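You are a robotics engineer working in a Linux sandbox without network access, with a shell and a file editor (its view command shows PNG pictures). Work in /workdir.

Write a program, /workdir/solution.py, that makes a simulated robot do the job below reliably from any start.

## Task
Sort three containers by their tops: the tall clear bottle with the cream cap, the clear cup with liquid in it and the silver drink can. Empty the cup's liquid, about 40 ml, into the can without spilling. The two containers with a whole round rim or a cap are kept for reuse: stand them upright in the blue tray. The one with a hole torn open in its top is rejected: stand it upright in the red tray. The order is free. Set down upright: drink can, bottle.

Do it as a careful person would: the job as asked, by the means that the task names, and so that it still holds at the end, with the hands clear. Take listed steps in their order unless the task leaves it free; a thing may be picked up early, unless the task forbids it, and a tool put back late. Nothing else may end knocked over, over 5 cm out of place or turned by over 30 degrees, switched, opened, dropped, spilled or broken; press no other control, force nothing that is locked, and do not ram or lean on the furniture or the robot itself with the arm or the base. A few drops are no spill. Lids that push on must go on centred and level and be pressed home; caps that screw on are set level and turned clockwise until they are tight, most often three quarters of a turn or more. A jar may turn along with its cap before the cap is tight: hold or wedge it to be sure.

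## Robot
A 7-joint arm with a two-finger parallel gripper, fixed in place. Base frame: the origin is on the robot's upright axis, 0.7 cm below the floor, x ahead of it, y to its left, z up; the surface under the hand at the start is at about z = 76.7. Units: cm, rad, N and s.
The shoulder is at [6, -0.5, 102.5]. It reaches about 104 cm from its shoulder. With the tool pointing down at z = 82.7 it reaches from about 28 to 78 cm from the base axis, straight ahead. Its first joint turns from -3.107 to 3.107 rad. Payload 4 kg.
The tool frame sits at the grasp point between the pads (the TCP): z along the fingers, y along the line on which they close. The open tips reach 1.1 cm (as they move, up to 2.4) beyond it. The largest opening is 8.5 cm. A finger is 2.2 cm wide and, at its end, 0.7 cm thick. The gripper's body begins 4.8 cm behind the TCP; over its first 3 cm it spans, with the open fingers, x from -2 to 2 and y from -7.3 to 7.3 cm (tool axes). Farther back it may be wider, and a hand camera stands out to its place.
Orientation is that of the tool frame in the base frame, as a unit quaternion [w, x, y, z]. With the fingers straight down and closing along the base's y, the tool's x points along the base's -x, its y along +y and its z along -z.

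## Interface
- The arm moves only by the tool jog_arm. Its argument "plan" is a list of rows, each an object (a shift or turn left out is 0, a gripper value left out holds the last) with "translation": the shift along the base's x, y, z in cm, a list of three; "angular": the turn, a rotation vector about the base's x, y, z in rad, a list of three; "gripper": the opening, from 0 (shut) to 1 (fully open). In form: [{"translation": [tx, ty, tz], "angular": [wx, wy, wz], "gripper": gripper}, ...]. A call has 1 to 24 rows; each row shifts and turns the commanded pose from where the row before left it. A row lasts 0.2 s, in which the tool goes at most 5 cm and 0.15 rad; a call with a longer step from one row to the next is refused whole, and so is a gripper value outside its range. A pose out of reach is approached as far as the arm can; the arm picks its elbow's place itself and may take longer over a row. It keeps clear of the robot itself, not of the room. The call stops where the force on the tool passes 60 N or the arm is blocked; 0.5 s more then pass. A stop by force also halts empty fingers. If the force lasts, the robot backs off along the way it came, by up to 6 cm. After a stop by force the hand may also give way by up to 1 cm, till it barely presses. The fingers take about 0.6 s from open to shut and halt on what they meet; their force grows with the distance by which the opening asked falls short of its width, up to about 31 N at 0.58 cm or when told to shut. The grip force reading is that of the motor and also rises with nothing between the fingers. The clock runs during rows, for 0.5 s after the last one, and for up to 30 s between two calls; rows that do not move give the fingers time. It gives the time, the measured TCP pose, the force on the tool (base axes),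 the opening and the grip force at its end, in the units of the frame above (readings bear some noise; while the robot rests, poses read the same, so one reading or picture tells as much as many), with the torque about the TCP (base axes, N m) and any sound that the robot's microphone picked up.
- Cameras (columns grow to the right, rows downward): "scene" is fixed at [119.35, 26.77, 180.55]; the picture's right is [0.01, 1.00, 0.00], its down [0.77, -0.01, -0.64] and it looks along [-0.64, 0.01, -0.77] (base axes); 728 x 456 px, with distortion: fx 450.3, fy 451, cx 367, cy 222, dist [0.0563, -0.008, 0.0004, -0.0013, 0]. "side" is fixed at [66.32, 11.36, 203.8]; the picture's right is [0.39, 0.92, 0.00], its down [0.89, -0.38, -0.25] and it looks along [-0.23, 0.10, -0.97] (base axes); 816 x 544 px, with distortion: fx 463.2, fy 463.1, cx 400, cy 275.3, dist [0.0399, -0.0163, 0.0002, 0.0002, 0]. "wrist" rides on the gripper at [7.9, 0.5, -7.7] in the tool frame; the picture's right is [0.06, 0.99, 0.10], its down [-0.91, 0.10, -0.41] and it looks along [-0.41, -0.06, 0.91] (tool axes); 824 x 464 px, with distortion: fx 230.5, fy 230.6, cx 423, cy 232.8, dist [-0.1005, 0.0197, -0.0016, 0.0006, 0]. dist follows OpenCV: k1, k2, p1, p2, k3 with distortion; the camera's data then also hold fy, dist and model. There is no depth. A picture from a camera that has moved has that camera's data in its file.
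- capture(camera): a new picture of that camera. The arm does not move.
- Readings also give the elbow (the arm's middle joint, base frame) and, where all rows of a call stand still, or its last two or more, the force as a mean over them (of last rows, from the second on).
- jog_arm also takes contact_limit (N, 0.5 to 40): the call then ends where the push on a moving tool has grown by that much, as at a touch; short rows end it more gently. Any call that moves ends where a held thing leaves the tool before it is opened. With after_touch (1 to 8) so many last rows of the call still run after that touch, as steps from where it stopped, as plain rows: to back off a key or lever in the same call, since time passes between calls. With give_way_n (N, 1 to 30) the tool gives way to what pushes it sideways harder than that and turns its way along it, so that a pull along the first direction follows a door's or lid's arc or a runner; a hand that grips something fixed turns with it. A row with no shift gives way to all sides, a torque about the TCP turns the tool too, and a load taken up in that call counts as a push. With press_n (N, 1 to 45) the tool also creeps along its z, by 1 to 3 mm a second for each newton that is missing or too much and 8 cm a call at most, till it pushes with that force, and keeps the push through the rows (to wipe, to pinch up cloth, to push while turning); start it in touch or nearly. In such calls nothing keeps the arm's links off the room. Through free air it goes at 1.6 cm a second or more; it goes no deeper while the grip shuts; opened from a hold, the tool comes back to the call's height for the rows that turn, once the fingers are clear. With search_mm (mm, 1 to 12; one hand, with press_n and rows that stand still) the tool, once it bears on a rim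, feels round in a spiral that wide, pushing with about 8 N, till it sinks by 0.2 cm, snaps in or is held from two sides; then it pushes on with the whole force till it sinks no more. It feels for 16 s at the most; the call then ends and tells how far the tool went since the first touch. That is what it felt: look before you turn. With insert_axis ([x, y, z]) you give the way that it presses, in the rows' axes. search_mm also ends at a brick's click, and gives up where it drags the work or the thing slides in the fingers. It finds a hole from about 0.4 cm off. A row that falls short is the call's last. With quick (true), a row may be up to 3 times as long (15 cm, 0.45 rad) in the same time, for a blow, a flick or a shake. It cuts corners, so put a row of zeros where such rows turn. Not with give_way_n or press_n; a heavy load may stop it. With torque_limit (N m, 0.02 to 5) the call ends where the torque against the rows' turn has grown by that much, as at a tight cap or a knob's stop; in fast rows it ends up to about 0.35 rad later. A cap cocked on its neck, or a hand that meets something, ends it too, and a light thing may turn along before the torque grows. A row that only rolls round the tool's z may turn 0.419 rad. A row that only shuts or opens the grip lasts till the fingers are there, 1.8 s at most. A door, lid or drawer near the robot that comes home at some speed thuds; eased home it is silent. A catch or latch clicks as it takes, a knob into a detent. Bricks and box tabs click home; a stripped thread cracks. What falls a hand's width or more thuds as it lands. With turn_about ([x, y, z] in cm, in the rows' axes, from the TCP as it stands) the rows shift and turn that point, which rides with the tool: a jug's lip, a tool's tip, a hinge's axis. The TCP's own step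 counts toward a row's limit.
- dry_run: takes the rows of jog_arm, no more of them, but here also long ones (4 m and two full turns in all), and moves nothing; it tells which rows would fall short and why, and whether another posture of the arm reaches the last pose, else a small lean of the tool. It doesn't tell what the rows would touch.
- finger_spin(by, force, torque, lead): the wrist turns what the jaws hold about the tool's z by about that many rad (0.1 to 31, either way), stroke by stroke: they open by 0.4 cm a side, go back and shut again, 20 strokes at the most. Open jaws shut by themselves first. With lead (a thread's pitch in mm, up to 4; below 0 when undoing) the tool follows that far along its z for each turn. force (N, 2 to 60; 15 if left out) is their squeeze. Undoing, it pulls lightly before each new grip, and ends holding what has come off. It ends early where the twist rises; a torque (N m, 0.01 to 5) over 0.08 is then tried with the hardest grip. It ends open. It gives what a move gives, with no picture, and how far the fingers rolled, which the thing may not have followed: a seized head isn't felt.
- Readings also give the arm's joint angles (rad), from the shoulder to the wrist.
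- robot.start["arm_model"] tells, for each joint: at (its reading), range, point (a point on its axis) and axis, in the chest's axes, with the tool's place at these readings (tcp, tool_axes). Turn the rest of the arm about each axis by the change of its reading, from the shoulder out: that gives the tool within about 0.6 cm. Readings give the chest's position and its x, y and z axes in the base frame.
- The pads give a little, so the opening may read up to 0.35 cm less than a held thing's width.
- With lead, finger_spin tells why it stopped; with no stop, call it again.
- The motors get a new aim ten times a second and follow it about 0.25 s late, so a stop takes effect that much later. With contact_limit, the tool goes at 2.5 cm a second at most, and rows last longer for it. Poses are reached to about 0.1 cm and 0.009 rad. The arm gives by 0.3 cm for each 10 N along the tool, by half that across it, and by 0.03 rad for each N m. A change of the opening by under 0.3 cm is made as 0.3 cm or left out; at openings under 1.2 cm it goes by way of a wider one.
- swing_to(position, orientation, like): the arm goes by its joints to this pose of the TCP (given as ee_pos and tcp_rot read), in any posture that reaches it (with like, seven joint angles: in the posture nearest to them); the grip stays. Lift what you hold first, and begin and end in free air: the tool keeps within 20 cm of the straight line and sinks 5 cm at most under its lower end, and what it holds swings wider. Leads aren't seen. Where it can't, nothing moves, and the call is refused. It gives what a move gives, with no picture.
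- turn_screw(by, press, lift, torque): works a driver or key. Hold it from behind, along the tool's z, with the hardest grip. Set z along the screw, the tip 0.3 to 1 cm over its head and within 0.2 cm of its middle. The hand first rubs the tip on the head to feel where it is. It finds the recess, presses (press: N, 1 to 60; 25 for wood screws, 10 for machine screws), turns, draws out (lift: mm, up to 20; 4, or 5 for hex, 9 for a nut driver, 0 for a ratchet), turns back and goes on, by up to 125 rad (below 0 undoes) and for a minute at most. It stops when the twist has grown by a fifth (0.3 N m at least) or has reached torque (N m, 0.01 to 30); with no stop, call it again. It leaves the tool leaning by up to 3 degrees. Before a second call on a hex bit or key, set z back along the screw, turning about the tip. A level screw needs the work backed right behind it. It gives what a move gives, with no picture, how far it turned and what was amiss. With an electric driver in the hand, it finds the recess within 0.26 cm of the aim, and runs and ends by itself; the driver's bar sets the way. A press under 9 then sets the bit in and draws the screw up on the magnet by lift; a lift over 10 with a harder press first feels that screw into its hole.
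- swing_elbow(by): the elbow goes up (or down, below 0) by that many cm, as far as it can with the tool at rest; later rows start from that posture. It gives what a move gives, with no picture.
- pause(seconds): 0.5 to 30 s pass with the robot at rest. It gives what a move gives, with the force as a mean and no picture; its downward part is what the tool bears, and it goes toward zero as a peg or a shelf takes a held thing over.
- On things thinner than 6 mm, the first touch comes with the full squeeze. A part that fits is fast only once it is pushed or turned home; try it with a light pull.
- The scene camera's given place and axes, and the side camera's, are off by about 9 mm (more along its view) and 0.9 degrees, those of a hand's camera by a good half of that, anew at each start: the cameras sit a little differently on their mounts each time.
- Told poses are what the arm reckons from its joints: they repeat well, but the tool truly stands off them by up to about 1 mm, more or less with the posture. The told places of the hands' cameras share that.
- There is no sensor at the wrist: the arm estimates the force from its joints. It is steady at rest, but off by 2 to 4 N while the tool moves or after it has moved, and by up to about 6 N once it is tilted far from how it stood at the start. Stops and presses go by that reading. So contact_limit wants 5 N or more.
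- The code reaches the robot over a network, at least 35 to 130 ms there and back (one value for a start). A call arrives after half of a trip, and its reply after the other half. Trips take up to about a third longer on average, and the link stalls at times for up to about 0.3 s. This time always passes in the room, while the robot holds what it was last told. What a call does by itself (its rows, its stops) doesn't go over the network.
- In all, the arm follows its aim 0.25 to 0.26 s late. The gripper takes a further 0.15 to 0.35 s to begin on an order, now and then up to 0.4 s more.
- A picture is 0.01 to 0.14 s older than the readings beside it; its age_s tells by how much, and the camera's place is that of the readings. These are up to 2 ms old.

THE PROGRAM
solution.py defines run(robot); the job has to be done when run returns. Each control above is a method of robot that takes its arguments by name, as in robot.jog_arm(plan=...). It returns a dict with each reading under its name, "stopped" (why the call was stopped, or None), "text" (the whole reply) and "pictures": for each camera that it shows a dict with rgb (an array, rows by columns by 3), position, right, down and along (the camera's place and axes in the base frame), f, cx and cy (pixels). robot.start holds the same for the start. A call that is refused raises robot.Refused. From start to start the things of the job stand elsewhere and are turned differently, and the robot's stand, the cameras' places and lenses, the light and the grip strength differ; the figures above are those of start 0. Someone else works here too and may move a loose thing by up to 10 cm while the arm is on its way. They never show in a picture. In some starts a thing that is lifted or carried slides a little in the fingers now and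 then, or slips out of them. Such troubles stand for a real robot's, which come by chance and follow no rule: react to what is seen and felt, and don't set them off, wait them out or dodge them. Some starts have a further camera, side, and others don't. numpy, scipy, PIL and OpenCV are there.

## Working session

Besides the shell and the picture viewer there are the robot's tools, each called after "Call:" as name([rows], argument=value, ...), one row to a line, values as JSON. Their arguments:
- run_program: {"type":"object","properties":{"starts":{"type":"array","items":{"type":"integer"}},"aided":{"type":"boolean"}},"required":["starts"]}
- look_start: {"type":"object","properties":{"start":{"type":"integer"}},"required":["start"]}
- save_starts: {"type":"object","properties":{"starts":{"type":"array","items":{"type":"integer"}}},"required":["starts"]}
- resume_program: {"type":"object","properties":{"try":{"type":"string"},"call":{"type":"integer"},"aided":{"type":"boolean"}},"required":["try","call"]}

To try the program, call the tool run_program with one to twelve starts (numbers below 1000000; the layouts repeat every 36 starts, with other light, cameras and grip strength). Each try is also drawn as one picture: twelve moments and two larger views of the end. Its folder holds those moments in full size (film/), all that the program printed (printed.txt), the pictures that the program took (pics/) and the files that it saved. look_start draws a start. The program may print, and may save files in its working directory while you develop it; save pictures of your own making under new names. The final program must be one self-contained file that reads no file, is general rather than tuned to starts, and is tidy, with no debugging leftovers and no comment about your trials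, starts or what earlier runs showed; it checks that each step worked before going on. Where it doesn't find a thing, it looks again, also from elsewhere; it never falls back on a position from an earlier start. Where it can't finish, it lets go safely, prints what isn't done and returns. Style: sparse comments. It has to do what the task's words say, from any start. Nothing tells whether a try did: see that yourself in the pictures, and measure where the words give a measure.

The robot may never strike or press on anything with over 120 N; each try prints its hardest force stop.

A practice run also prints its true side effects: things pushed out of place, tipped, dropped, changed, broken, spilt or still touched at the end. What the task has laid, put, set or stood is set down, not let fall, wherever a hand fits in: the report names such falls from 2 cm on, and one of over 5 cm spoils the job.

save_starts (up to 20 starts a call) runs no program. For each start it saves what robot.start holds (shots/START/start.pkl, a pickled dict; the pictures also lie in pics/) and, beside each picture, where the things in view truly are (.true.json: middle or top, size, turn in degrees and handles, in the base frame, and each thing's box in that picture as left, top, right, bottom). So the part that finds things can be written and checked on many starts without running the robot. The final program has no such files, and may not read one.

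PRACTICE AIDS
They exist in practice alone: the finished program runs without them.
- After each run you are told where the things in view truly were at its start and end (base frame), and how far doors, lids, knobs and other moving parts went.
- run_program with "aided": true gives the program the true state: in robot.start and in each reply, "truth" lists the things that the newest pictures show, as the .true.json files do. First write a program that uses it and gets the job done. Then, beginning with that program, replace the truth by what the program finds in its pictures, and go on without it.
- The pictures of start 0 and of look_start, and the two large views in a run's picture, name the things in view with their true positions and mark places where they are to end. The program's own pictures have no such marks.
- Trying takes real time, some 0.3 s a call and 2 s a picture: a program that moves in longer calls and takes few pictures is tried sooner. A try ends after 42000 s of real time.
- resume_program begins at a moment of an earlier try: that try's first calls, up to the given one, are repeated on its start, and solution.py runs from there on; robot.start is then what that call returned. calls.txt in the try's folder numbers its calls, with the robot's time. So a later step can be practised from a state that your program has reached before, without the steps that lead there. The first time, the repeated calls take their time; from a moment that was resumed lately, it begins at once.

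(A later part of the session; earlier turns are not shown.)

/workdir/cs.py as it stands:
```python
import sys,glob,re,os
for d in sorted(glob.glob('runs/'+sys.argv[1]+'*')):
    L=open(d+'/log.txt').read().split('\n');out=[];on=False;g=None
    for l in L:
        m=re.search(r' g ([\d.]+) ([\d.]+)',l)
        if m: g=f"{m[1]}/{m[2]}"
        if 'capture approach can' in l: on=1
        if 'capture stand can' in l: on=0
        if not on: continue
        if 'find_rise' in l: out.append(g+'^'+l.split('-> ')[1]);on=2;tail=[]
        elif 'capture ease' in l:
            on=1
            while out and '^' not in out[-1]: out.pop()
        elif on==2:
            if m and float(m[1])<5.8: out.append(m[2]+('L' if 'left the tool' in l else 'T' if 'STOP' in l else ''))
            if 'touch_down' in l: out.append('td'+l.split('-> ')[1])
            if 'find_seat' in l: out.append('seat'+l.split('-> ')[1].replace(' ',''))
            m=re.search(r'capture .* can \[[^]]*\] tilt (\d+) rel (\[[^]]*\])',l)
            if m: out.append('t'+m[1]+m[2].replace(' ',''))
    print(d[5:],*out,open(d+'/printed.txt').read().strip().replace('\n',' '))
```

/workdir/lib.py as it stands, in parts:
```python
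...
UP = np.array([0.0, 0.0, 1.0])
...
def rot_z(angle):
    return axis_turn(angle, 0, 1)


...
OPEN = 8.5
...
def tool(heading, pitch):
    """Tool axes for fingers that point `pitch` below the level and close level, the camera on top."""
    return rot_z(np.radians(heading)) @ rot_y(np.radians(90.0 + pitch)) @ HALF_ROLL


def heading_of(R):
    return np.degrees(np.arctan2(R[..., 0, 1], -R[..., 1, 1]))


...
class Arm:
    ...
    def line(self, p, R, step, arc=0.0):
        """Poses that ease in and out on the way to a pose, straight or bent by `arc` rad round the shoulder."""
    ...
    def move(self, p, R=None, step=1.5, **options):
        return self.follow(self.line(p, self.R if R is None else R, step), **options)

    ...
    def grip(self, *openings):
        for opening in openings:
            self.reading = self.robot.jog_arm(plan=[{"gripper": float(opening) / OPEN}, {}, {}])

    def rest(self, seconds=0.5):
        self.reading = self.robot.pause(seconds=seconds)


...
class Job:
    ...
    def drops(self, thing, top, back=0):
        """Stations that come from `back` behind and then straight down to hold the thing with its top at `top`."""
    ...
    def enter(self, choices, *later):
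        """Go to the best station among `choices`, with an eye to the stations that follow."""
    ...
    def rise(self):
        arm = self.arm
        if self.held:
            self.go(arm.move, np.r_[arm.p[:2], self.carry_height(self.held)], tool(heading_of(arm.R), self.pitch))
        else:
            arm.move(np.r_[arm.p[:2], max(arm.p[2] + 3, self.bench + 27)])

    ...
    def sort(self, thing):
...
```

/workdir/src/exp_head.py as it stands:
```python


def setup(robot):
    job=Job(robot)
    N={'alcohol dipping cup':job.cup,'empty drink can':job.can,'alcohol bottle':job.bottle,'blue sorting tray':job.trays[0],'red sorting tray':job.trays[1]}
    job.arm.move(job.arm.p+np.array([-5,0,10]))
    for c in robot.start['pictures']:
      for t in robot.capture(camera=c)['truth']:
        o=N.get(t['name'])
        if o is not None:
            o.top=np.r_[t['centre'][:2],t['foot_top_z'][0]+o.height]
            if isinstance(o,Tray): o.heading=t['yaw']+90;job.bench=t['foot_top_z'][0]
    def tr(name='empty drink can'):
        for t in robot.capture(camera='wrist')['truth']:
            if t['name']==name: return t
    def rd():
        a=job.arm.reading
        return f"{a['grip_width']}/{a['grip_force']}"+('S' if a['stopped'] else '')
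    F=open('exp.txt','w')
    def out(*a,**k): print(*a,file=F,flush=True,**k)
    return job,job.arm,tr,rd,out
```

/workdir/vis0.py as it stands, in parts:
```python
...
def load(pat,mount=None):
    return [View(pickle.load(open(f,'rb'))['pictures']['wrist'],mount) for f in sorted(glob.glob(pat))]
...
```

```bash
cd /workdir; for d in runs/032*; do echo -n "${d#runs/032_} "; cat $d/exp.txt; done
```

```text
start135 13,0.01 5.25/12.0 >5.25/11.9  | 5,0.11 5.15/13.3 >5.15/13.8  | -3,0.07 5.12/7.1 >5.12/6.8  | -26,-0.06 4.99/0.0S  CRACK>4.99/0.1  CRACK | 
start2 -7,-0.04 5.03/10.3 >5.03/9.6  | -7,-0.05 5.07/4.8 >5.07/4.4  | -19,-0.11 5.13/12.0 >5.13/11.6  | -6,0.13 5.07/2.2 >5.07/2.0  | -8,0.15 5.07/2.1 >5.07/2.0  | -28,-0.15 5.03/0.1S  CRACK>5.03/0.2  CRACK | 
start27 -28,0.02 5.24/5.1 >5.24/6.8  | -29,0.12 5.24/5.0 >5.24/5.1  | -8,-0.12 5.28/7.9 >5.28/7.6  | 21,0.00 5.24/4.8 >5.24/4.9  | 1,0.12 5.28/7.8 >5.28/8.0  | 3,0.09 5.28/8.1 >5.28/7.8  | 26,0.12 5.28/7.4 >5.28/7.6  | -17,-0.14 5.24/7.8 >5.24/7.7  | -27,-0.15 5.12/4.3 >5.12/4.2  | 17,-0.15 5.2/4.2 >5.2/4.9  | 
start3 -19,-0.07 5.17/7.2 >5.17/7.2  | 10,0.08 5.17/7.9 >5.17/7.8  | -10,0.03 5.08/2.6 >5.08/2.7  | 12,-0.08 5.17/8.6 >5.17/9.0  | 12,0.11 5.17/5.3 >5.17/5.1  | -23,0.01 5.04/0.0S  CRACK>5.04/0.0  CRACK | 
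start30 -16,-0.14 5.21/8.2 >5.21/7.9  | 5,0.15 5.21/8.6 >5.21/8.6  | -12,-0.14 5.21/7.0 >5.21/7.1  | -21,0.01 5.21/8.5 >5.21/8.1  | -13,-0.09 5.17/6.1 >5.17/5.5  | -4,-0.04 5.21/8.8 >5.21/8.3  | 7,-0.10 5.17/5.6 >5.17/5.7  | -4,-0.08 5.21/8.3 >5.21/8.1  | -12,-0.03 5.17/5.6 >5.17/5.3  | -11,-0.02 5.17/5.9 >5.17/6.6  | 
start35 -11,-0.04 5.32/6.7 >5.32/6.4  | 27,0.01 5.36/8.6 >5.36/8.7  | 22,-0.00 5.4/9.0 >5.4/8.7  | -16,0.08 5.28/5.2 >5.28/5.8  | -14,0.01 5.28/5.5 >5.28/5.8  | 20,-0.04 5.36/9.1 >5.36/9.0  | -13,0.05 5.32/5.9 >5.32/5.7  | 24,-0.11 5.4/9.6 >5.36/9.4  | 26,0.02 5.36/7.7 >5.36/6.9  | -22,0.11 5.36/7.2 >5.36/7.3  | 
start4 -30,-0.11 5.17/7.5 >5.17/6.7  | -7,0.04 5.17/7.5 >5.17/6.6  | -22,0.02 5.12/5.4 >5.12/4.5  | 19,0.04 5.12/7.4 >5.12/7.8  | -28,-0.00 5.12/5.9 >5.12/5.6  | 28,0.08 5.03/0.0S  CRACK>5.03/0.2  CRACK | 
start99 -27,0.01 5.2/8.1 >5.2/8.2  | 9,0.02 5.24/9.5 >5.24/9.7  | 24,0.07 5.16/6.3 >5.16/6.4  | -29,0.13 5.16/5.5 >5.16/5.0  | 5,0.09 5.2/8.7 >5.2/8.8  | -3,0.13 5.12/3.9 >5.12/4.3  | 27,-0.08 5.2/8.4 >5.16/8.5  | -17,-0.11 5.2/8.9 >5.2/8.6  | 26,-0.06 5.2/7.0 >5.2/7.5  | 28,-0.14 5.2/8.2 >5.2/8.2  | 
```

```bash
cd /workdir && ls runs/032_start3/pics | head; cat runs/032_start3/pics/$(ls runs/032_start3/pics | grep wrist.json | tail -1) | head -c 600; echo; head -12 runs/032_start3/calls.txt; ls runs/*/exp.txt
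```

```text
000_scene.json
000_scene.png
000_side.json
000_side.png
000_wrist.json
000_wrist.png
002_scene.json
002_scene.png
003_wrist.json
003_wrist.png
{"position": [43.07, 12.22, 99.19], "right": [0.9981, -0.0581, -0.0204], "down": [-0.0605, -0.9876, -0.1452], "along": [-0.0117, 0.1461, -0.9892], "f": 260.7, "cx": 426.5, "cy": 231.8, "fy": 260.3, "dist": [-0.0979, 0.0327, 0.0009, 0.0001, 0], "model": "radial", "age_s": 0.039}
1 2.8 s jog_arm
2 2.9 s capture
3 3.0 s capture
4 3.1 s capture
5 6.8 s swing_to
6 6.9 s dry_run
7 7.0 s capture
8 10.6 s jog_arm
9 12.2 s jog_arm
10 14.5 s jog_arm
11 15.9 s jog_arm
12 18.5 s pause
runs/013_start0/exp.txt
runs/013_start2/exp.txt
runs/013_start3/exp.txt
runs/013_start30/exp.txt
runs/014_start2/exp.txt
runs/015_start3/exp.txt
runs/016_start4/exp.txt
runs/017_start0/exp.txt
runs/018_start0/exp.txt
runs/018_start39/exp.txt
runs/018_start5/exp.txt
runs/023_start27/exp.txt
runs/023_start29/exp.txt
runs/024_start27/exp.txt
runs/024_start29/exp.txt
runs/025_start27/exp.txt
runs/025_start29/exp.txt
runs/026_start10/exp.txt
runs/026_start27/exp.txt
runs/026_start29/exp.txt
runs/026_start35/exp.txt
runs/027_start16/exp.txt
runs/027_start17/exp.txt
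runs/027_start27/exp.txt
runs/027_start35/exp.txt
runs/028_start27/exp.txt
runs/028_start35/exp.txt
runs/029_start135/exp.txt
runs/029_start27/exp.txt
runs/029_start63/exp.txt
runs/029_start99/exp.txt
runs/030_start135/exp.txt
runs/030_start27/exp.txt
runs/030_start3/exp.txt
runs/030_start30/exp.txt
runs/030_start35/exp.txt
runs/030_start99/exp.txt
runs/031_start135/exp.txt
runs/031_start27/exp.txt
runs/031_start3/exp.txt
runs/031_start99/exp.txt
runs/032_start135/exp.txt
runs/032_start2/exp.txt
runs/032_start27/exp.txt
runs/032_start3/exp.txt
runs/032_start30/exp.txt
runs/032_start35/exp.txt
runs/032_start4/exp.txt
runs/032_start99/exp.txt
```

```bash
cd /workdir && cat > hd.py <<'EOF'
import glob,json,re,numpy as np,lib
YAW={27:22,3:122,35:151,2:103,4:-148,30:-140}
def Rc(f): d=json.load(open(f));return np.column_stack([d['right'],d['down'],d['along']])
def head(d):
    W=sorted(glob.glob(d+'/pics/*wrist.json'));M=np.diag([-1,1,-1.])@Rc(W[0]);return float(lib.heading_of(Rc(W[2])@M.T))
D=[]
for d in sorted(glob.glob('runs/029*')+glob.glob('runs/03[012]*')):
    n=int(d.split('start')[1]);H=head(d)-YAW[n%36];T=open(d+'/exp.txt').read()
    if '032' in d: E=[(float(m[1]),5.0,float(m[2]),float(m[3]),'CRACK' in x) for x in T.split('|') for m in [re.match(r'\s*(-?\d+),\S+ ([\d.]+)/([\d.]+)',x)] if m]
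    else: E=[(float(l[2]),float(l[1]),*map(float,l[l.index(':')+1].rstrip('S').split('/')),'CRACK' in l and '029_start63' not in d and '029_start99' not in d) for l in map(str.split,T.split('\n')) if ':' in l]
    for k,(h,a,w,F,c) in enumerate(E):
        c=c or F>20
        D.append((int(d[5:8]),n,k,(H+h)%180,a,w,F,c))
        if c: break
    print(d,round(H),'fail at',D[-1][3].__round__() if D[-1][-1] else None)
D=np.array(D,float);np.save('hd.npy',D)
import cv2
im=np.full((900,1500,3),255,np.uint8)
runs=sorted({(a,b) for a,b in D[:,:2]})
for i,(r,n) in enumerate(runs):
    y=30+i*39;cv2.putText(im,f"{r:.0f}_{n:.0f}",(0,y),0,.45,(0,0,0));cv2.line(im,(60,y),(1500,y),(220,220,220))
    for x in D[(D[:,0]==r)&(D[:,1]==n)]:
        cv2.circle(im,(int(60+8*x[3]),y-int(min(x[6],14)*2.3)),6 if x[7] else 3,(0,0,255) if x[7] else (160,80,0),-1)
for a in range(0,180,10): cv2.putText(im,str(a),(55+8*a,895),0,.45,(0,0,0));cv2.line(im,(60+8*a,0),(60+8*a,880),(235,235,235))
cv2.imwrite('tmp_a.png',im)
EOF
python3 hd.py
```

```text
runs/029_start135 30 fail at 18
runs/029_start27 30 fail at None
runs/029_start63 -91 fail at None
runs/029_start99 20 fail at None
runs/030_start135 29 fail at 41
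runs/030_start27 30 fail at 25
runs/030_start3 -47 fail at 135
runs/030_start30 245 fail at None
runs/030_start35 -36 fail at 153
runs/030_start99 30 fail at 33
runs/031_start135 30 fail at 45
runs/031_start27 30 fail at 43
runs/031_start3 -47 fail at 135
runs/031_start99 29 fail at 37
runs/032_start135 29 fail at 3
runs/032_start2 -19 fail at 133
runs/032_start27 29 fail at None
runs/032_start3 -47 fail at 110
runs/032_start30 245 fail at None
runs/032_start35 -36 fail at None
runs/032_start4 94 fail at 122
runs/032_start99 30 fail at None
```

View /workdir/tmp_a.png

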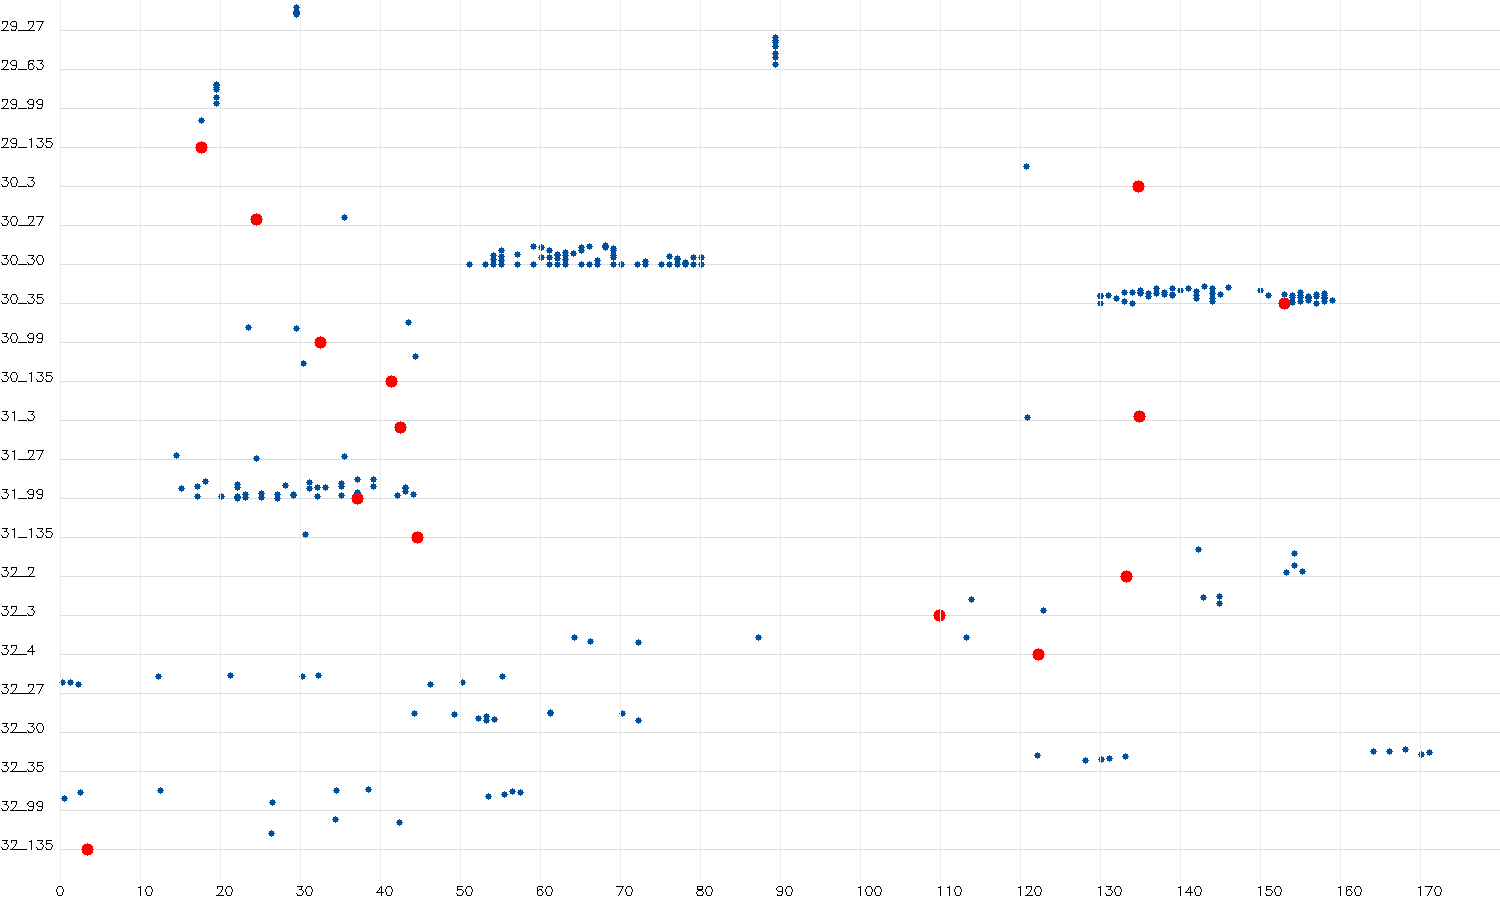

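```bash
cd /workdir && python3 - <<'EOF'
import numpy as np
D=np.load('hd.npy');f=D[D[:,7]>0];s=D[(D[:,7]==0)&(D[:,6]>3)]
for N in range(6,37,2):
    z=np.exp(1j*np.radians(f[:,3])*N).mean();y=np.exp(1j*np.radians(s[:,3])*N).mean()
    print(N,round(abs(z),2),round(np.degrees(np.angle(z))/N,1),round(abs(y),2),end=' | ')
print()
print('first',np.round(np.sort(s[s[:,2]==0,3]%22.5),0))
print('fail',np.round(np.sort(f[:,3]%22.5),0))
print('ok hist',np.histogram(s[:,3]%22.5,9,(0,22.5))[0])
EOF
cut -c1-200 runs/013_start0/exp.txt; cut -c1-200 runs/013_start3/exp.txt
```

```text
6 0.13 29.7 0.19 | 8 0.28 -4.3 0.06 | 10 0.17 2.7 0.22 | 12 0.29 11.7 0.11 | 14 0.07 6.1 0.15 | 16 0.46 -2.0 0.11 | 18 0.14 -2.0 0.08 | 20 0.3 6.6 0.08 | 22 0.28 5.5 0.04 | 24 0.33 1.1 0.11 | 26 0.21 -1.0 0.16 | 28 0.4 5.6 0.15 | 30 0.25 3.0 0.09 | 32 0.34 -1.5 0.21 | 34 0.21 -5.3 0.06 | 36 0.45 3.5 0.09 | 
first [ 1.  1.  3.  4.  4.  7.  7.  8.  8. 12. 13. 18. 19. 19. 20. 21.]
fail [ 2.  3. 10. 10. 15. 18. 18. 19. 20. 20. 21. 22. 22. 22.]
ok hist [26 12 18 23 15 10 17 23 28]
dh-30 d3.25 a0: 5.58>5.63/0.1 5.55>5.52/0.1 5.52>5.52/0.1 5.49>5.52/0.1 5.46>5.52/0.0 5.43>5.48/1.1 | 5.48/1.2 up3.9 t0 press -0.38 touch dF-0.5 5.52/2.7
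dh-15 d3.25 a-1: 5.58>5.48/0.6 5.55>5.61/0.5 5.49>5.52/1.7 | 5.48/0.0 up0.0 t0 press 0.16 touch dF1.9 5.48/0.5
dh15 d3.25 a0.8: 5.40>5.43/0.9 | 5.43/1.2 up4.0 t0 press -0.87 free dF1.3 5.43/1.2
dh30 d2 a0: 5.46>5.43/0.3 5.37>5.43/1.2 | 5.43/1.7 up4.0 t0 press -0.88 free dF2.8 5.39/2.2
dh8 d3.25 a-0.5: 5.58>5.72/5.4 | 5.68/4.6 up4.0 t0 press -0.15 touch dF-0.3 5.68/4.9
dh0 d3.25 a0: 5.43>5.48/1.7 5.40>5.52/0.9 5.37>5.48/1.8 5.34>5.24/25.6 | 5.37/0.0 up0.0 t0 press -0.81 free dF-0.3 5.39/0.2
dh-30 d3.25 a0: 5.58>5.61/0.0 5.55>5.61/0.1 5.52>5.52/0.1 5.49>5.52/0.1 5.46>5.52/0.1 5.43>5.44/0.3 5.40>5.44/0.9 | 5.44/0.1 up0.0 t0 press -0.86 free dF0.1 5.44/0.6
dh-15 d3.25 a-1: 5.58>5.67/3.0 | 5.67/2.3 up4.0 t0 press -0.19 touch dF1.5 5.67/2.8
dh15 d3.25 a0.8: 5.25>5.27/1.4 | 5.27/1.6 up4.0 t0 press -0.36 touch dF0.5 5.27/1.8
dh30 d2 a0: 5.34>5.35/0.8 | 5.35/0.9 up4.0 t0 press -0.87 free dF0.1 5.35/0.7
dh8 d3.25 a-0.5: 5.46>5.44/0.7 5.34>5.4/1.8 | 5.31/0.1 up0.0 t0 press -0.35 touch dF-0.3 5.4/2.5
dh0 d3.25 a0: 5.19>5.21/0.3 5.13>5.17/1.2 5.10>5.17/0.9 5.07>5.17/2.1 5.04>5.12/3.9 5.01>4.68/24.7 | 5.08/0.1 up0.0 t0 press -0.85 free dF1.6 5.08/0.1
```

```bash
cd /workdir && for r in 019 020 021 022; do python3 cs.py $r; done | sed -E 's/5\.[5-9][0-9]*\/0\.[0-2]\^0\.0 //g' | cut -c1-250
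```

```text
019_start0 5.39/0.1^0.0 5.37/1.4^1.2 0.9 1.6 1.2 t0[0.0,0.1,-4.3] 1.2 1.8 2.2 td-0.4 
019_start2 5.44/0.0^0.0 5.37/2.7^1.05 2.3 2.7 2.8 t0[0.3,0.1,-4.4] 2.4 2.7 2.8T td-0.03 
019_start3 5.44/0.1^0.0 5.35/1.1^1.2 1.3 1.7 1.1 t0[0.4,0.3,-4.4] 1.5 1.7 1.6 td-0.4 
019_start30 5.47/1.3^1.2 1.6 1.1 1.7 1.7 t0[-0.0,0.7,-4.5] 1.3 1.3 2.0 td-0.4 
019_start4 5.59/0.6^0.0 5.47/0.2^0.0 5.41/1.5^1.05 1.3 1.3 1.3 t1[0.5,0.1,-4.4] 1.9 0.9 3.5 td-0.4 
019_start8 5.48/0.1^0.0 5.48/2.0^1.2 2.2 1.9 2.5 t0[-0.3,0.6,-4.4] 1.7 2.3 2.9 td-0.4 
020_start10 5.47/0.7^1.2 5.52/0.0^0.15 5.47/4.0^1.2 4.3 4.8 4.6 t0[-0.2,0.5,-4.4] 4.2 4.3 4.9 td-0.4 
020_start11 5.52/0.0^0.15 5.44/0.1^0.15 5.36/0.8^0.3 5.36/1.2^1.05 1.3 1.2 1.0 1.7 t1[0.5,0.2,-4.3] 1.2 0.9 1.6 td-0.4 
020_start12 5.44/0.3^0.0 5.4/1.0^1.05 1.7 1.4 1.1 t1[0.4,0.2,-4.5] 1.2 1.0 1.5 td-0.4 
020_start14 
020_start15 
020_start16 
020_start17 
020_start19 
020_start20 
020_start21 
020_start6 5.47/1.1^1.2 5.41/1.3^1.05 1.6 1.2 1.0 t1[0.0,0.6,-4.5] 0.6 1.1 1.0 td-0.4 
020_start9 5.51/0.8^1.2 5.47/1.6^1.05 1.5 1.2 1.3 t0[0.4,0.2,-4.3] 1.0 1.8 1.9 td-0.4 
021_start14 5.52/0.3^0.0 5.47/0.9^1.2 5.47/2.8^1.2 2.3 2.5 2.4 t0[0.0,0.2,-4.4] 2.3 2.2 2.8 td-0.4 
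021_start15 5.49/0.1^0.0 5.42/2.3^1.05 1.9 2.6 1.6 2.4 t1[0.4,0.2,-4.4] 2.3 2.1 1.2 td-0.4 
021_start16 5.48/0.0^0.0 5.39/0.1^0.0 5.37/1.3^1.2 1.0 1.3 1.5 t0[-0.2,0.4,-4.4] 1.0 0.8 1.9 td-0.4 
021_start17 5.43/1.0^1.2 5.49/1.3^0.9 5.49/0.9^1.05 0.9 0.5 0.9 t0[0.5,0.0,-4.5] 0.4 0.4 0.5 td-0.4 
021_start19 5.48/0.1^0.0 5.4/0.1^0.0 5.36/2.2^1.2 1.9 1.8 1.6 1.9 t1[0.5,0.2,-4.4] 1.7 1.6 2.7 td-0.4 
021_start20 5.48/1.9^1.2 1.9 2.1 1.6 t0[-0.2,0.5,-4.5] 1.6 1.9 3.2 td-0.4 
021_start21 5.48/0.0^0.0 5.39/0.4^1.2 5.43/0.6^1.2 1.3 1.3 1.3 t0[0.0,0.5,-4.4] 1.5 1.5 2.1 td-0.4 
021_start22 5.44/0.1^0.0 5.36/1.8^1.2 1.9 1.5 1.7 t0[-0.1,0.4,-4.4] 1.4 1.5 1.3T td0.11 
021_start23 5.52/0.5^0.0 5.47/1.1^1.2 1.2 1.3 1.7 t0[-0.2,0.6,-4.4] 1.9 1.6 1.4T td-0.24 
021_start24 5.44/1.0^1.05 0.7 0.6 0.6 t2[0.6,0.1,-4.4] 1.6 0.6 1.2 td-0.4 
022_start25 5.49/0.0^0.0 5.49/2.0^1.2 1.3 1.7 1.4 t0[0.4,0.0,-4.4] 2.1 1.4 1.0 td-0.4 
022_start26 5.48/0.0^0.0 5.48/1.5^1.2 1.5 1.6 1.6 t0[0.3,0.2,-4.4] 2.0 1.5 2.2 td-0.4 
022_start27 5.72/0.2^0.15 5.64/0.1^0.15 5.56/0.3^0.0 5.44/0.2^0.0 5.36/0.0^0.0 5.28/0.4^0.0 5.16/0.0^0.0 5.0/1.0^1.2 0.9 0.7 0.8 t1[0.0,0.6,-4.5] 1.0 0.7 1.0 td-0.4 
022_start28 5.38/0.1^0.0 5.34/1.3^1.2 1.3 1.3 1.6 t0[0.1,0.5,-4.5] 1.3 1.5 2.5 td-0.4 
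022_start29 5.42/1.2^1.2 1.3 1.1 0.5 t1[0.4,0.2,-4.4] 0.1 0.1 0.0 td-0.4 Trouble: the can is no longer where it stood. Trouble: the can was not found standing on the bench. Trouble: the can is no longer where it stood. Trouble: the can was not found 
022_start31 5.48/0.2^0.0 5.45/2.2^1.2 1.9 1.9 1.7 t0[-0.2,0.4,-4.4] 2.1 2.1 2.0T td-0.15 
022_start32 5.49/0.2^0.0 5.43/1.8^1.2 2.1 1.7 2.3 t0[0.4,0.5,-4.4] 2.2 1.8 2.8 td-0.4 
022_start33 5.47/1.9^1.2 1.4 1.7 1.8 t0[-0.2,0.5,-4.2] 1.2 1.5 1.1 td-0.4 
022_start34 5.48/0.0^0.0 5.44/2.0^1.2 2.2 2.8 2.4 t0[0.2,0.5,-4.3] 1.7 2.5 3.4 td-0.4 
022_start35 5.53/0.1^0.15 5.43/0.6^1.2 5.43/0.0^0.0 5.36/0.2^1.05 5.36/0.1^0.0 5.24/0.0^0.0 5.16/0.6^0.0 5.08/0.3^1.2 5.08/2.2^1.2 2.6 2.4 2.7 t0[0.6,0.2,-4.5] 2.5 2.7 2.4 td-0.4 
```

```bash
cd /workdir && cat > src/exp3.py <<'EOF'
def run(robot):
    import os
    job,arm,tr,rd,out=setup(robot)
    cup,can=job.cup,job.can
    bad=[]
    def ck():
        if 'crack' in arm.reading['text'] or arm.squeeze>14: bad.append(1);return 'CRACK'
        return ''
    n=int(os.getcwd().split('start')[-1]);rng=np.random.default_rng(n+2000)
    st=job.enter(job.drops(can,can.top))
    for k in range(24):
        t=tr();can.top[:2]=t['centre'][:2]
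        h=st.heading+rng.uniform(-30,30);e=rng.normal(0,.08);air=(k+n)%2
        low=can.top-rot_z(np.radians(h))@np.add(can.seat,(0,e,0));R=tool(h,st.pitch)
        out('air' if air else 'rim',f"{e:.2f}",end=' ')
        for a in (5.4,5.3,5.2,5.1):
            arm.move(low+(5.8 if air else 3.9)*UP,R)
            arm.grip(a);out(f"[{a}] {arm.squeeze}"+ck(),end='')
            ok=arm.move(low,step=.4,contact_limit=10);out('>'+rd()+ck()+f" F{arm.reading['force'][2]:.0f}"+('' if ok else f"@{arm.p[2]-low[2]:.1f}"),end='')
            arm.move(arm.p+1.2*UP,step=.5);f=arm.squeeze;ck();arm.rest(1);ck();f=(f+arm.squeeze)/2;out(f">{f:.1f}",end=' ')
            if f>0.35:
                arm.move(arm.p-1.1*UP,step=.5);ck()
            arm.grip(6.2)
            if f>1.5 or bad: break
        out('CRACK' if bad else '')
        if bad: break
    arm.grip(OPEN);job.rise()
EOF
cat lib.py src/exp_head.py src/exp3.py > solution.py
```

```text
(no output)
```

Call:
run_program(starts=[27,3,135,99,2,4], aided=true)

```text
start 27: the program ran to its end; ended at 995 s after 583 calls; force stops 0; side effects: none; picture: runs/033_start27/film.png
truly, at the start (base frame, cm): alcohol dipping cup middle [34.9, -9.6, 79.9], turned 88.0 degrees; empty drink can middle [44.8, -5.8, 84.2], turned 22.0 degrees; blue sorting tray middle [49.8, 32.3, 78.9], turned 64.0 degrees; red sorting tray middle [41.3, 64.3, 78.9], turned 86.0 degrees; alcohol bottle middle [89.5, 9.0, 86.5], turned -162.0 degrees; grey heating plate plug middle [58.2, 11.9, 80.1], turned -6.0 degrees; power strip switch middle [62.3, 11.5, 79.8], turned to -11.0 degrees (shut -11.0, open 11.0)
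truly, at the end (base frame, cm): alcohol dipping cup middle [34.9, -9.6, 79.9], turned 88.0 degrees; empty drink can middle [45.3, -5.6, 84.2], turned 28.0 degrees; blue sorting tray middle [49.8, 32.3, 78.9], turned 64.0 degrees; red sorting tray middle [41.3, 64.3, 78.9], turned 86.0 degrees; alcohol bottle middle [89.5, 9.0, 86.5], turned -162.0 degrees; grey heating plate cord middle [56.0, -14.4, 77.7]; white charging lead middle [64.0, 2.3, 81.1]; grey heating plate plug middle [58.2, 11.9, 80.1], turned -6.0 degrees; white charging plug middle [63.9, -10.8, 77.3], turned 80.0 degrees; grey USB plug middle [66.0, 11.1, 84.2], turned -6.0 degrees; power strip switch middle [62.3, 11.5, 79.8], turned to -11.0 degrees (shut -11.0, open 11.0); blue test phone middle [63.2, -18.5, 77.3], turned 84.0 degrees; white phone charger middle [66.0, 11.1, 81.2], turned -6.0 degrees; yellow power strip middle [63.8, 11.3, 78.3], turned -6.0 degrees; brown power strip cord middle [50.9, -31.8, 77.5]; clear screw pot middle [70.5, -15.7, 78.3], turned -96.0 degrees
truly, parts that move: power strip switch turns from -11 (shut) to 11 (open) degrees: -11 at the start, -11 to -11 on the way, -11 at the end

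start 3: the program ran to its end; ended at 109 s after 63 calls; force stops 0; side effects: drink can broken; picture: runs/033_start3/film.png
truly, at the start (base frame, cm): alcohol dipping cup middle [41.6, 1.2, 79.2], turned 148.0 degrees; empty drink can middle [42.7, 9.9, 83.5], turned 122.0 degrees; blue sorting tray middle [41.0, 29.6, 78.2], turned 96.0 degrees; red sorting tray middle [27.9, 50.7, 78.2], turned 8.0 degrees; alcohol bottle middle [83.4, 15.2, 85.8], turned -155.0 degrees
truly, at the end (base frame, cm): alcohol dipping cup middle [41.6, 1.2, 79.2], turned 148.0 degrees; empty drink can middle [43.0, 10.0, 83.5], turned 104.0 degrees; blue sorting tray middle [41.0, 29.6, 78.2], turned 96.0 degrees; red sorting tray middle [27.9, 50.7, 78.2], turned 8.0 degrees; alcohol bottle middle [83.4, 15.2, 85.8], turned -155.0 degrees; grey heating plate plug middle [51.9, 14.3, 79.4], turned 1.0 degrees; grey USB plug middle [59.7, 14.5, 83.5], turned 1.0 degrees; power strip switch middle [56.0, 14.4, 79.1], turned to -11.0 degrees (shut -11.0, open 11.0); white charging lead middle [58.8, 5.7, 80.3]; white phone charger middle [59.7, 14.5, 80.5], turned 1.0 degrees; yellow power strip middle [57.5, 14.4, 77.6], turned 1.0 degrees; black iron plug middle [63.3, 14.5, 79.4], turned 1.0 degrees; grey heating plate cord middle [52.9, -12.1, 77.0]; white charging plug middle [60.3, -7.5, 76.6], turned 88.0 degrees; dark green phone board middle [72.1, 14.4, 77.5], turned -89.0 degrees; blue test phone middle [60.5, -15.2, 76.6], turned 91.0 degrees
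truly, parts that move: power strip switch turns from -11 (shut) to 11 (open) degrees: -11 at the start, -11 to -11 on the way, -11 at the end

start 135: the program ran to its end; ended at 109 s after 63 calls; force stops 0; side effects: drink can broken; picture: runs/033_start135/film.png
truly, at the start (base frame, cm): alcohol dipping cup middle [34.9, -9.6, 79.9], turned 88.0 degrees; empty drink can middle [44.8, -5.8, 84.2], turned 22.0 degrees; blue sorting tray middle [49.8, 32.3, 78.9], turned 64.0 degrees; red sorting tray middle [41.3, 64.3, 78.9], turned 86.0 degrees; alcohol bottle middle [89.5, 9.0, 86.5], turned -162.0 degrees; grey heating plate plug middle [58.2, 11.9, 80.1], turned -6.0 degrees; grey USB plug middle [66.0, 11.1, 84.2], turned -6.0 degrees; white charging lead middle [64.0, 2.3, 81.1]; power strip switch middle [62.3, 11.5, 79.8], turned to -11.0 degrees (shut -11.0, open 11.0); white phone charger middle [66.0, 11.1, 81.2], turned -6.0 degrees; yellow power strip middle [63.8, 11.3, 78.3], turned -6.0 degrees; black iron plug middle [69.6, 10.7, 80.1], turned -6.0 degrees; grey heating plate cord middle [56.0, -14.4, 77.7]
truly, at the end (base frame, cm): alcohol dipping cup middle [34.9, -9.6, 79.9], turned 88.0 degrees; empty drink can middle [44.8, -5.8, 84.2], turned 26.0 degrees; blue sorting tray middle [49.8, 32.3, 78.9], turned 64.0 degrees; red sorting tray middle [41.3, 64.3, 78.9], turned 86.0 degrees; alcohol bottle middle [89.5, 9.0, 86.5], turned -162.0 degrees; grey heating plate cord middle [56.0, -14.4, 77.7]; white charging lead middle [64.0, 2.3, 81.1]; grey heating plate plug middle [58.2, 11.9, 80.1], turned -6.0 degrees; white charging plug middle [63.9, -10.8, 77.3], turned 80.0 degrees; grey USB plug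 middle [66.0, 11.1, 84.2], turned -6.0 degrees; blue test phone middle [63.2, -18.5, 77.3], turned 84.0 degrees; power strip switch middle [62.3, 11.5, 79.8], turned to -11.0 degrees (shut -11.0, open 11.0); white phone charger middle [66.0, 11.1, 81.2], turned -6.0 degrees; yellow power strip middle [63.8, 11.3, 78.3], turned -6.0 degrees; brown power strip cord middle [50.9, -31.8, 77.5]; clear screw pot middle [70.5, -15.7, 78.3], turned -96.0 degrees
truly, parts that move: power strip switch turns from -11 (shut) to 11 (open) degrees: -11 at the start, -11 to -11 on the way, -11 at the end

start 99: the program ran to its end; ended at 937 s after 557 calls; force stops 0; side effects: none; picture: runs/033_start99/film.png
truly, at the start (base frame, cm): alcohol dipping cup middle [34.9, -9.6, 79.9], turned 88.0 degrees; empty drink can middle [44.8, -5.8, 84.2], turned 22.0 degrees; blue sorting tray middle [49.8, 32.3, 78.9], turned 64.0 degrees; red sorting tray middle [41.3, 64.3, 78.9], turned 86.0 degrees; alcohol bottle middle [89.5, 9.0, 86.5], turned -162.0 degrees
truly, at the end (base frame, cm): alcohol dipping cup middle [34.9, -9.6, 79.9], turned 88.0 degrees; empty drink can middle [44.4, -3.8, 84.2], turned 4.0 degrees; blue sorting tray middle [49.8, 32.3, 78.9], turned 64.0 degrees; red sorting tray middle [41.3, 64.3, 78.9], turned 86.0 degrees; alcohol bottle middle [89.5, 9.0, 86.5], turned -162.0 degrees; grey heating plate cord middle [56.0, -14.4, 77.7]; white charging lead middle [64.0, 2.3, 81.1]; grey heating plate plug middle [58.2, 11.9, 80.1], turned -6.0 degrees; grey USB plug middle [66.0, 11.1, 84.2], turned -6.0 degrees; white charging plug middle [63.9, -10.8, 77.3], turned 80.0 degrees; power strip switch middle [62.3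, 11.5, 79.8], turned to -11.0 degrees (shut -11.0, open 11.0); white phone charger middle [66.0, 11.1, 81.2], turned -6.0 degrees; blue test phone middle [63.2, -18.5, 77.3], turned 84.0 degrees; yellow power strip middle [63.8, 11.3, 78.3], turned -6.0 degrees; black iron plug middle [69.6, 10.7, 80.1], turned -6.0 degrees; clear screw pot middle [70.5, -15.7, 78.3], turned -96.0 degrees
truly, parts that move: power strip switch turns from -11 (shut) to 11 (open) degrees: -11 at the start, -11 to -11 on the way, -11 at the end

start 2: the program ran to its end; ended at 801 s after 491 calls; force stops 0; side effects: none; picture: runs/033_start2/film.png
truly, at the start (base frame, cm): alcohol dipping cup middle [34.5, -13.5, 79.9], turned 73.0 degrees; empty drink can middle [36.3, 7.8, 84.2], turned 103.0 degrees; blue sorting tray middle [37.8, 21.2, 78.9], turned -103.0 degrees; red sorting tray middle [41.6, 43.7, 78.9], turned 5.0 degrees; alcohol bottle middle [85.5, 8.7, 86.5], turned -162.0 degrees; grey heating plate plug middle [54.2, 11.7, 80.0], turned -6.0 degrees; grey USB plug middle [62.0, 10.9, 84.1], turned -6.0 degrees; white charging lead middle [60.0, 2.3, 81.0]
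truly, at the end (base frame, cm): alcohol dipping cup middle [34.5, -13.5, 79.9], turned 73.0 degrees; empty drink can middle [36.6, 8.2, 84.2], turned 83.0 degrees; blue sorting tray middle [37.8, 21.2, 78.9], turned -103.0 degrees; red sorting tray middle [41.6, 43.7, 78.9], turned 5.0 degrees; alcohol bottle middle [85.5, 8.7, 86.5], turned -162.0 degrees; grey heating plate plug middle [54.2, 11.7, 80.0], turned -6.0 degrees; grey USB plug middle [62.0, 10.9, 84.1], turned -6.0 degrees; power strip switch middle [58.3, 11.2, 79.8], turned to -11.0 degrees (shut -11.0, open 11.0); white charging lead middle [60.0, 2.3, 81.0]; white phone charger middle [62.0, 10.9, 81.1], turned -6.0 degrees; yellow power strip middle [59.8, 11.1, 78.3], turned -6.0 degrees; black iron plug middle [65.5, 10.5, 80.0], turned -6.0 degrees; grey heating plate cord middle [51.9, -14.6, 77.6]; white charging plug middle [59.8, -11.0, 77.3], turned 81.0 degrees; blue test phone middle [59.0, -18.7, 77.3], turned 84.0 degrees
truly, parts that move: power strip switch turns from -11 (shut) to 11 (open) degrees: -11 at the start, -11 to -11 on the way, -11 at the end

start 4: the program ran to its end; ended at 353 s after 217 calls; force stops 0; side effects: none; picture: runs/033_start4/film.png
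truly, at the start (base frame, cm): alcohol dipping cup middle [40.0, -6.8, 79.2], turned -45.0 degrees; empty drink can middle [32.6, 13.2, 83.4], turned -148.0 degrees; blue sorting tray middle [46.7, 29.8, 78.1], turned 95.0 degrees; red sorting tray middle [37.4, 56.7, 78.1], turned -125.0 degrees; alcohol bottle middle [85.7, 18.6, 85.7], turned -155.0 degrees
truly, at the end (base frame, cm): alcohol dipping cup middle [40.0, -6.8, 79.2], turned -45.0 degrees; empty drink can middle [33.1, 13.0, 83.4], turned -150.0 degrees; blue sorting tray middle [46.7, 29.8, 78.1], turned 95.0 degrees; red sorting tray middle [37.4, 56.7, 78.1], turned -125.0 degrees; alcohol bottle middle [85.7, 18.6, 85.7], turned -155.0 degrees; grey heating plate plug middle [54.3, 18.1, 79.3], turned 1.0 degrees; power strip switch middle [58.4, 18.1, 79.0], turned to -11.0 degrees (shut -11.0, open 11.0); grey USB plug middle [62.1, 18.1, 83.4], turned 1.0 degrees; white charging lead middle [61.0, 9.3, 80.3]; white phone charger middle [62.1, 18.1, 80.4], turned 1.0 degrees; yellow power strip middle [59.9, 18.1, 77.5], turned 1.0 degrees; black iron plug middle [65.7, 18.2, 79.3], turned 1.0 degrees; grey heating plate cord middle [55.0, -8.3, 76.9]; white charging plug middle [62.4, -3.8, 76.5], turned 88.0 degrees
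truly, parts that move: power strip switch turns from -11 (shut) to 11 (open) degrees: -11 at the start, -11 to -11 on the way, -11 at the end
```

```bash
cd /workdir; for d in runs/033*; do echo "${d#runs/033_} $(wc -l < $d/exp.txt) jams $(grep -c @ $d/exp.txt)"; head -4 $d/exp.txt; tail -1 $d/exp.txt; done
```

```text
start135 2 jams 1
air 0.05 [5.4] 0.1>5.41/0.0 F-1>0.0 [5.3] 0.1>5.36/2.5 F3>1.5 [5.2] 0.1>5.2/0.7 F-0>0.5 [5.1] 0.0>5.2/4.6 F3>4.0 
rim 0.02 [5.4] 0.0>5.44/0.0 F-0>0.1 [5.3] 0.0>5.36/0.1 F1>0.1 [5.2] 0.1>5.28/0.6 F2>0.7 [5.1] 0.0>4.83/49.7SCRACK F1@0.4>0.1 CRACK
rim 0.02 [5.4] 0.0>5.44/0.0 F-0>0.1 [5.3] 0.0>5.36/0.1 F1>0.1 [5.2] 0.1>5.28/0.6 F2>0.7 [5.1] 0.0>4.83/49.7SCRACK F1@0.4>0.1 CRACK
start2 24 jams 15
rim -0.10 [5.4] 0.0>5.41/0.1 F-0>0.0 [5.3] 0.1>5.37/2.1 F4>1.1 [5.2] 0.6>5.3/4.6 F6>4.3 
air -0.02 [5.4] 0.1>5.41/1.2S F-1@3.1>0.9 [5.3] 0.0>5.37/4.0S F-1@2.3>4.0 
rim 0.06 [5.4] 0.3>5.47/1.7 F2>1.5 
air 0.03 [5.4] 0.1>5.47/0.4 F2>0.7 [5.3] 0.1>5.41/1.9S F-1@1.9>1.4 [5.2] 0.1>5.24/3.2S F-1@4.5>3.5 
air -0.01 [5.4] 0.0>5.37/0.1 F0>0.0 [5.3] 0.0>5.37/0.1 F1>0.1 [5.2] 0.0>5.27/2.5 F2>1.6 
start27 24 jams 6
air -0.01 [5.4] 0.0>5.4/0.0 F2>0.1 [5.3] 0.1>5.36/1.1 F2>0.8 [5.2] 0.1>5.28/0.7S F0@0.9>1.9 
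rim -0.17 [5.4] 0.1>5.44/0.1 F1>0.1 [5.3] 0.0>5.4/0.6 F2>0.9 [5.2] 0.7>5.28/2.1S F2@1.0>2.0 
air -0.04 [5.4] 0.0>5.44/0.1 F2>0.1 [5.3] 0.1>5.4/0.8 F2>0.5 [5.2] 0.1>5.24/1.3S F2@3.5>1.1 [5.1] 0.1>5.2/1.8S F0@4.6>1.8 
rim -0.07 [5.4] 0.1>5.44/1.8S F2@0.5>0.9 [5.3] 0.9>5.4/2.9 F6>2.0 
rim -0.11 [5.4] 0.1>5.4/0.1 F2>0.1 [5.3] 0.1>5.28/0.0 F2>0.1 [5.2] 0.1>5.2/0.1 F1>0.1 [5.1] 0.0>5.08/0.1 F2>0.0 
start3 3 jams 1
air -0.01 [5.4] 0.1>5.44/0.7 F2>0.8 [5.3] 0.1>5.35/1.2 F3>0.3 [5.2] 0.1>5.31/5.7 F6>5.2 
rim 0.15 [5.4] 0.0>5.4/0.1 F-0>0.1 [5.3] 0.0>5.35/2.1 F2>2.0 
air 0.01 [5.4] 0.0>5.44/0.0 F-0>0.1 [5.3] 0.1>5.35/0.7 F-0>0.8 [5.2] 0.0>5.27/0.9SCRACK F0@0.2>0.1 CRACK
air 0.01 [5.4] 0.0>5.44/0.0 F-0>0.1 [5.3] 0.1>5.35/0.7 F-0>0.8 [5.2] 0.0>5.27/0.9SCRACK F0@0.2>0.1 CRACK
start4 8 jams 8
rim 0.06 [5.4] 0.0>5.44/0.0 F1>0.1 [5.3] 0.0>5.36/1.8 F2>0.8 [5.2] 0.5>5.29/1.3S F-1@2.1>1.2 [5.1] 1.8>5.03/7.7S F-1@3.5>7.0 
air 0.03 [5.4] 0.0>5.41/0.4 F0>0.4 [5.3] 0.0>5.32/0.7S F1@1.5>1.4 [5.2] 0.0>5.24/0.9S F2@5.0>0.1 [5.1] 0.0>5.12/0.0S F2@5.1>0.1 
rim -0.09 [5.4] 0.0>5.44/0.1 F1>0.1 [5.3] 0.1>5.36/1.2 F3>1.1 [5.2] 0.1>5.29/2.1 F4>1.5 [5.1] 3.0>5.17/3.5S F-0@3.4>3.0 
air 0.01 [5.4] 0.0>5.44/0.3 F1>0.1 [5.3] 0.0>5.32/0.1 F1>0.0 [5.2] 0.1>5.24/1.9 F3>1.1 [5.1] 0.1>5.2/2.1S F0@1.2>2.3 
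air -0.07 [5.4] 0.0>5.44/0.0 F0>0.1 [5.3] 0.1>5.36/0.1 F-0>0.1 [5.2] 0.0>5.29/1.2 F4>0.2 [5.1] 0.1>5.03/16.5SCRACK F0@2.4>0.2 CRACK
start99 24 jams 6
air 0.08 [5.4] 0.0>5.45/2.2 F0>0.9 [5.3] 0.0>5.36/1.7 F1>1.8 
rim -0.01 [5.4] 0.1>5.45/0.2 F-1>0.1 [5.3] 0.0>5.36/0.9 F-2>0.4 [5.2] 0.1>5.24/0.0S F-2@0.3>0.1 [5.1] 0.1>5.2/2.7 F2>2.8 
air 0.12 [5.4] 0.1>5.36/0.1 F0>0.2 [5.3] 0.1>5.32/3.2 F1>2.5 
rim -0.04 [5.4] 0.0>5.4/0.1 F-2>0.1 [5.3] 0.0>5.32/0.0 F-1>0.2 [5.2] 0.0>5.24/1.4 F-0>1.2 [5.1] 0.4>5.2/3.9 F3>3.4 
rim 0.00 [5.4] 0.1>5.45/0.1 F0>0.0 [5.3] 0.0>5.32/0.0 F-1>0.1 [5.2] 0.0>5.24/0.0 F-1>0.1 [5.1] 0.0>5.2/2.2 F2>1.8 
```

```bash
cd /workdir && cat > src/exp3.py <<'EOF'
def run(robot):
    import os
    job,arm,tr,rd,out=setup(robot)
    cup,can=job.cup,job.can
    n=int(os.getcwd().split('start')[-1])
    st=job.enter(job.drops(can,can.top))
    t=tr();can.top[:2]=t['centre'][:2];out('#',st.heading,t['yaw'])
    for dh in list(range(-40,41,2))+list(range(39,-40,-2)):
        h=st.heading+dh
        low=can.top-rot_z(np.radians(h))@can.seat;R=tool(h,st.pitch)
        arm.move(low,R)
        arm.grip(5.4);w,f,T=arm.reading['grip_width'],arm.squeeze,arm.reading['text'];arm.rest();T+=arm.reading['text']
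        out(round(h-t['yaw']),w,f,arm.squeeze,int('crack' in T))
        arm.grip(5.9)
        if 'crack' in T: break
    out('#',tr()['yaw'])
    arm.grip(OPEN);job.rise()
EOF
cat lib.py src/exp_head.py src/exp3.py > solution.py
cat > pl.py <<'EOF'
import glob,sys,numpy as np,cv2
ds=sorted(glob.glob('runs/'+sys.argv[1]+'*'));im=np.full((200*len(ds),1300,3),255,np.uint8)
for i,d in enumerate(ds):
    D=np.loadtxt(d+'/exp.txt',ndmin=2);y=200*i+175;h0=D[0,0];print(d,[l.strip() for l in open(d+'/exp.txt') if l[0]=='#'],len(D),D[:,4].sum())
    cv2.putText(im,d[5:],(0,y-160),0,.5,(0,0,0))
    for f in range(5): cv2.line(im,(0,y-35*f),(1300,y-35*f),(220,220,220))
    for a in range(0,81,10): cv2.putText(im,str(int(h0+a)%180),(25+15*a,y+18),0,.45,(0,0,0))
    for k,(h,w,f,g,c) in enumerate(D):
        x=int(35+15*(h-h0));cv2.circle(im,(x,int(y-35*(f+g)/2)),7 if c else 3,(0,0,255) if c else (200,80,0) if k<41 else (0,150,0),-1)
        cv2.circle(im,(x,int(y-120-300*(w-5.4))),2,(120,120,120),-1)
cv2.imwrite('tmp_a.png',im)
EOF
```

```text
(no output)
```

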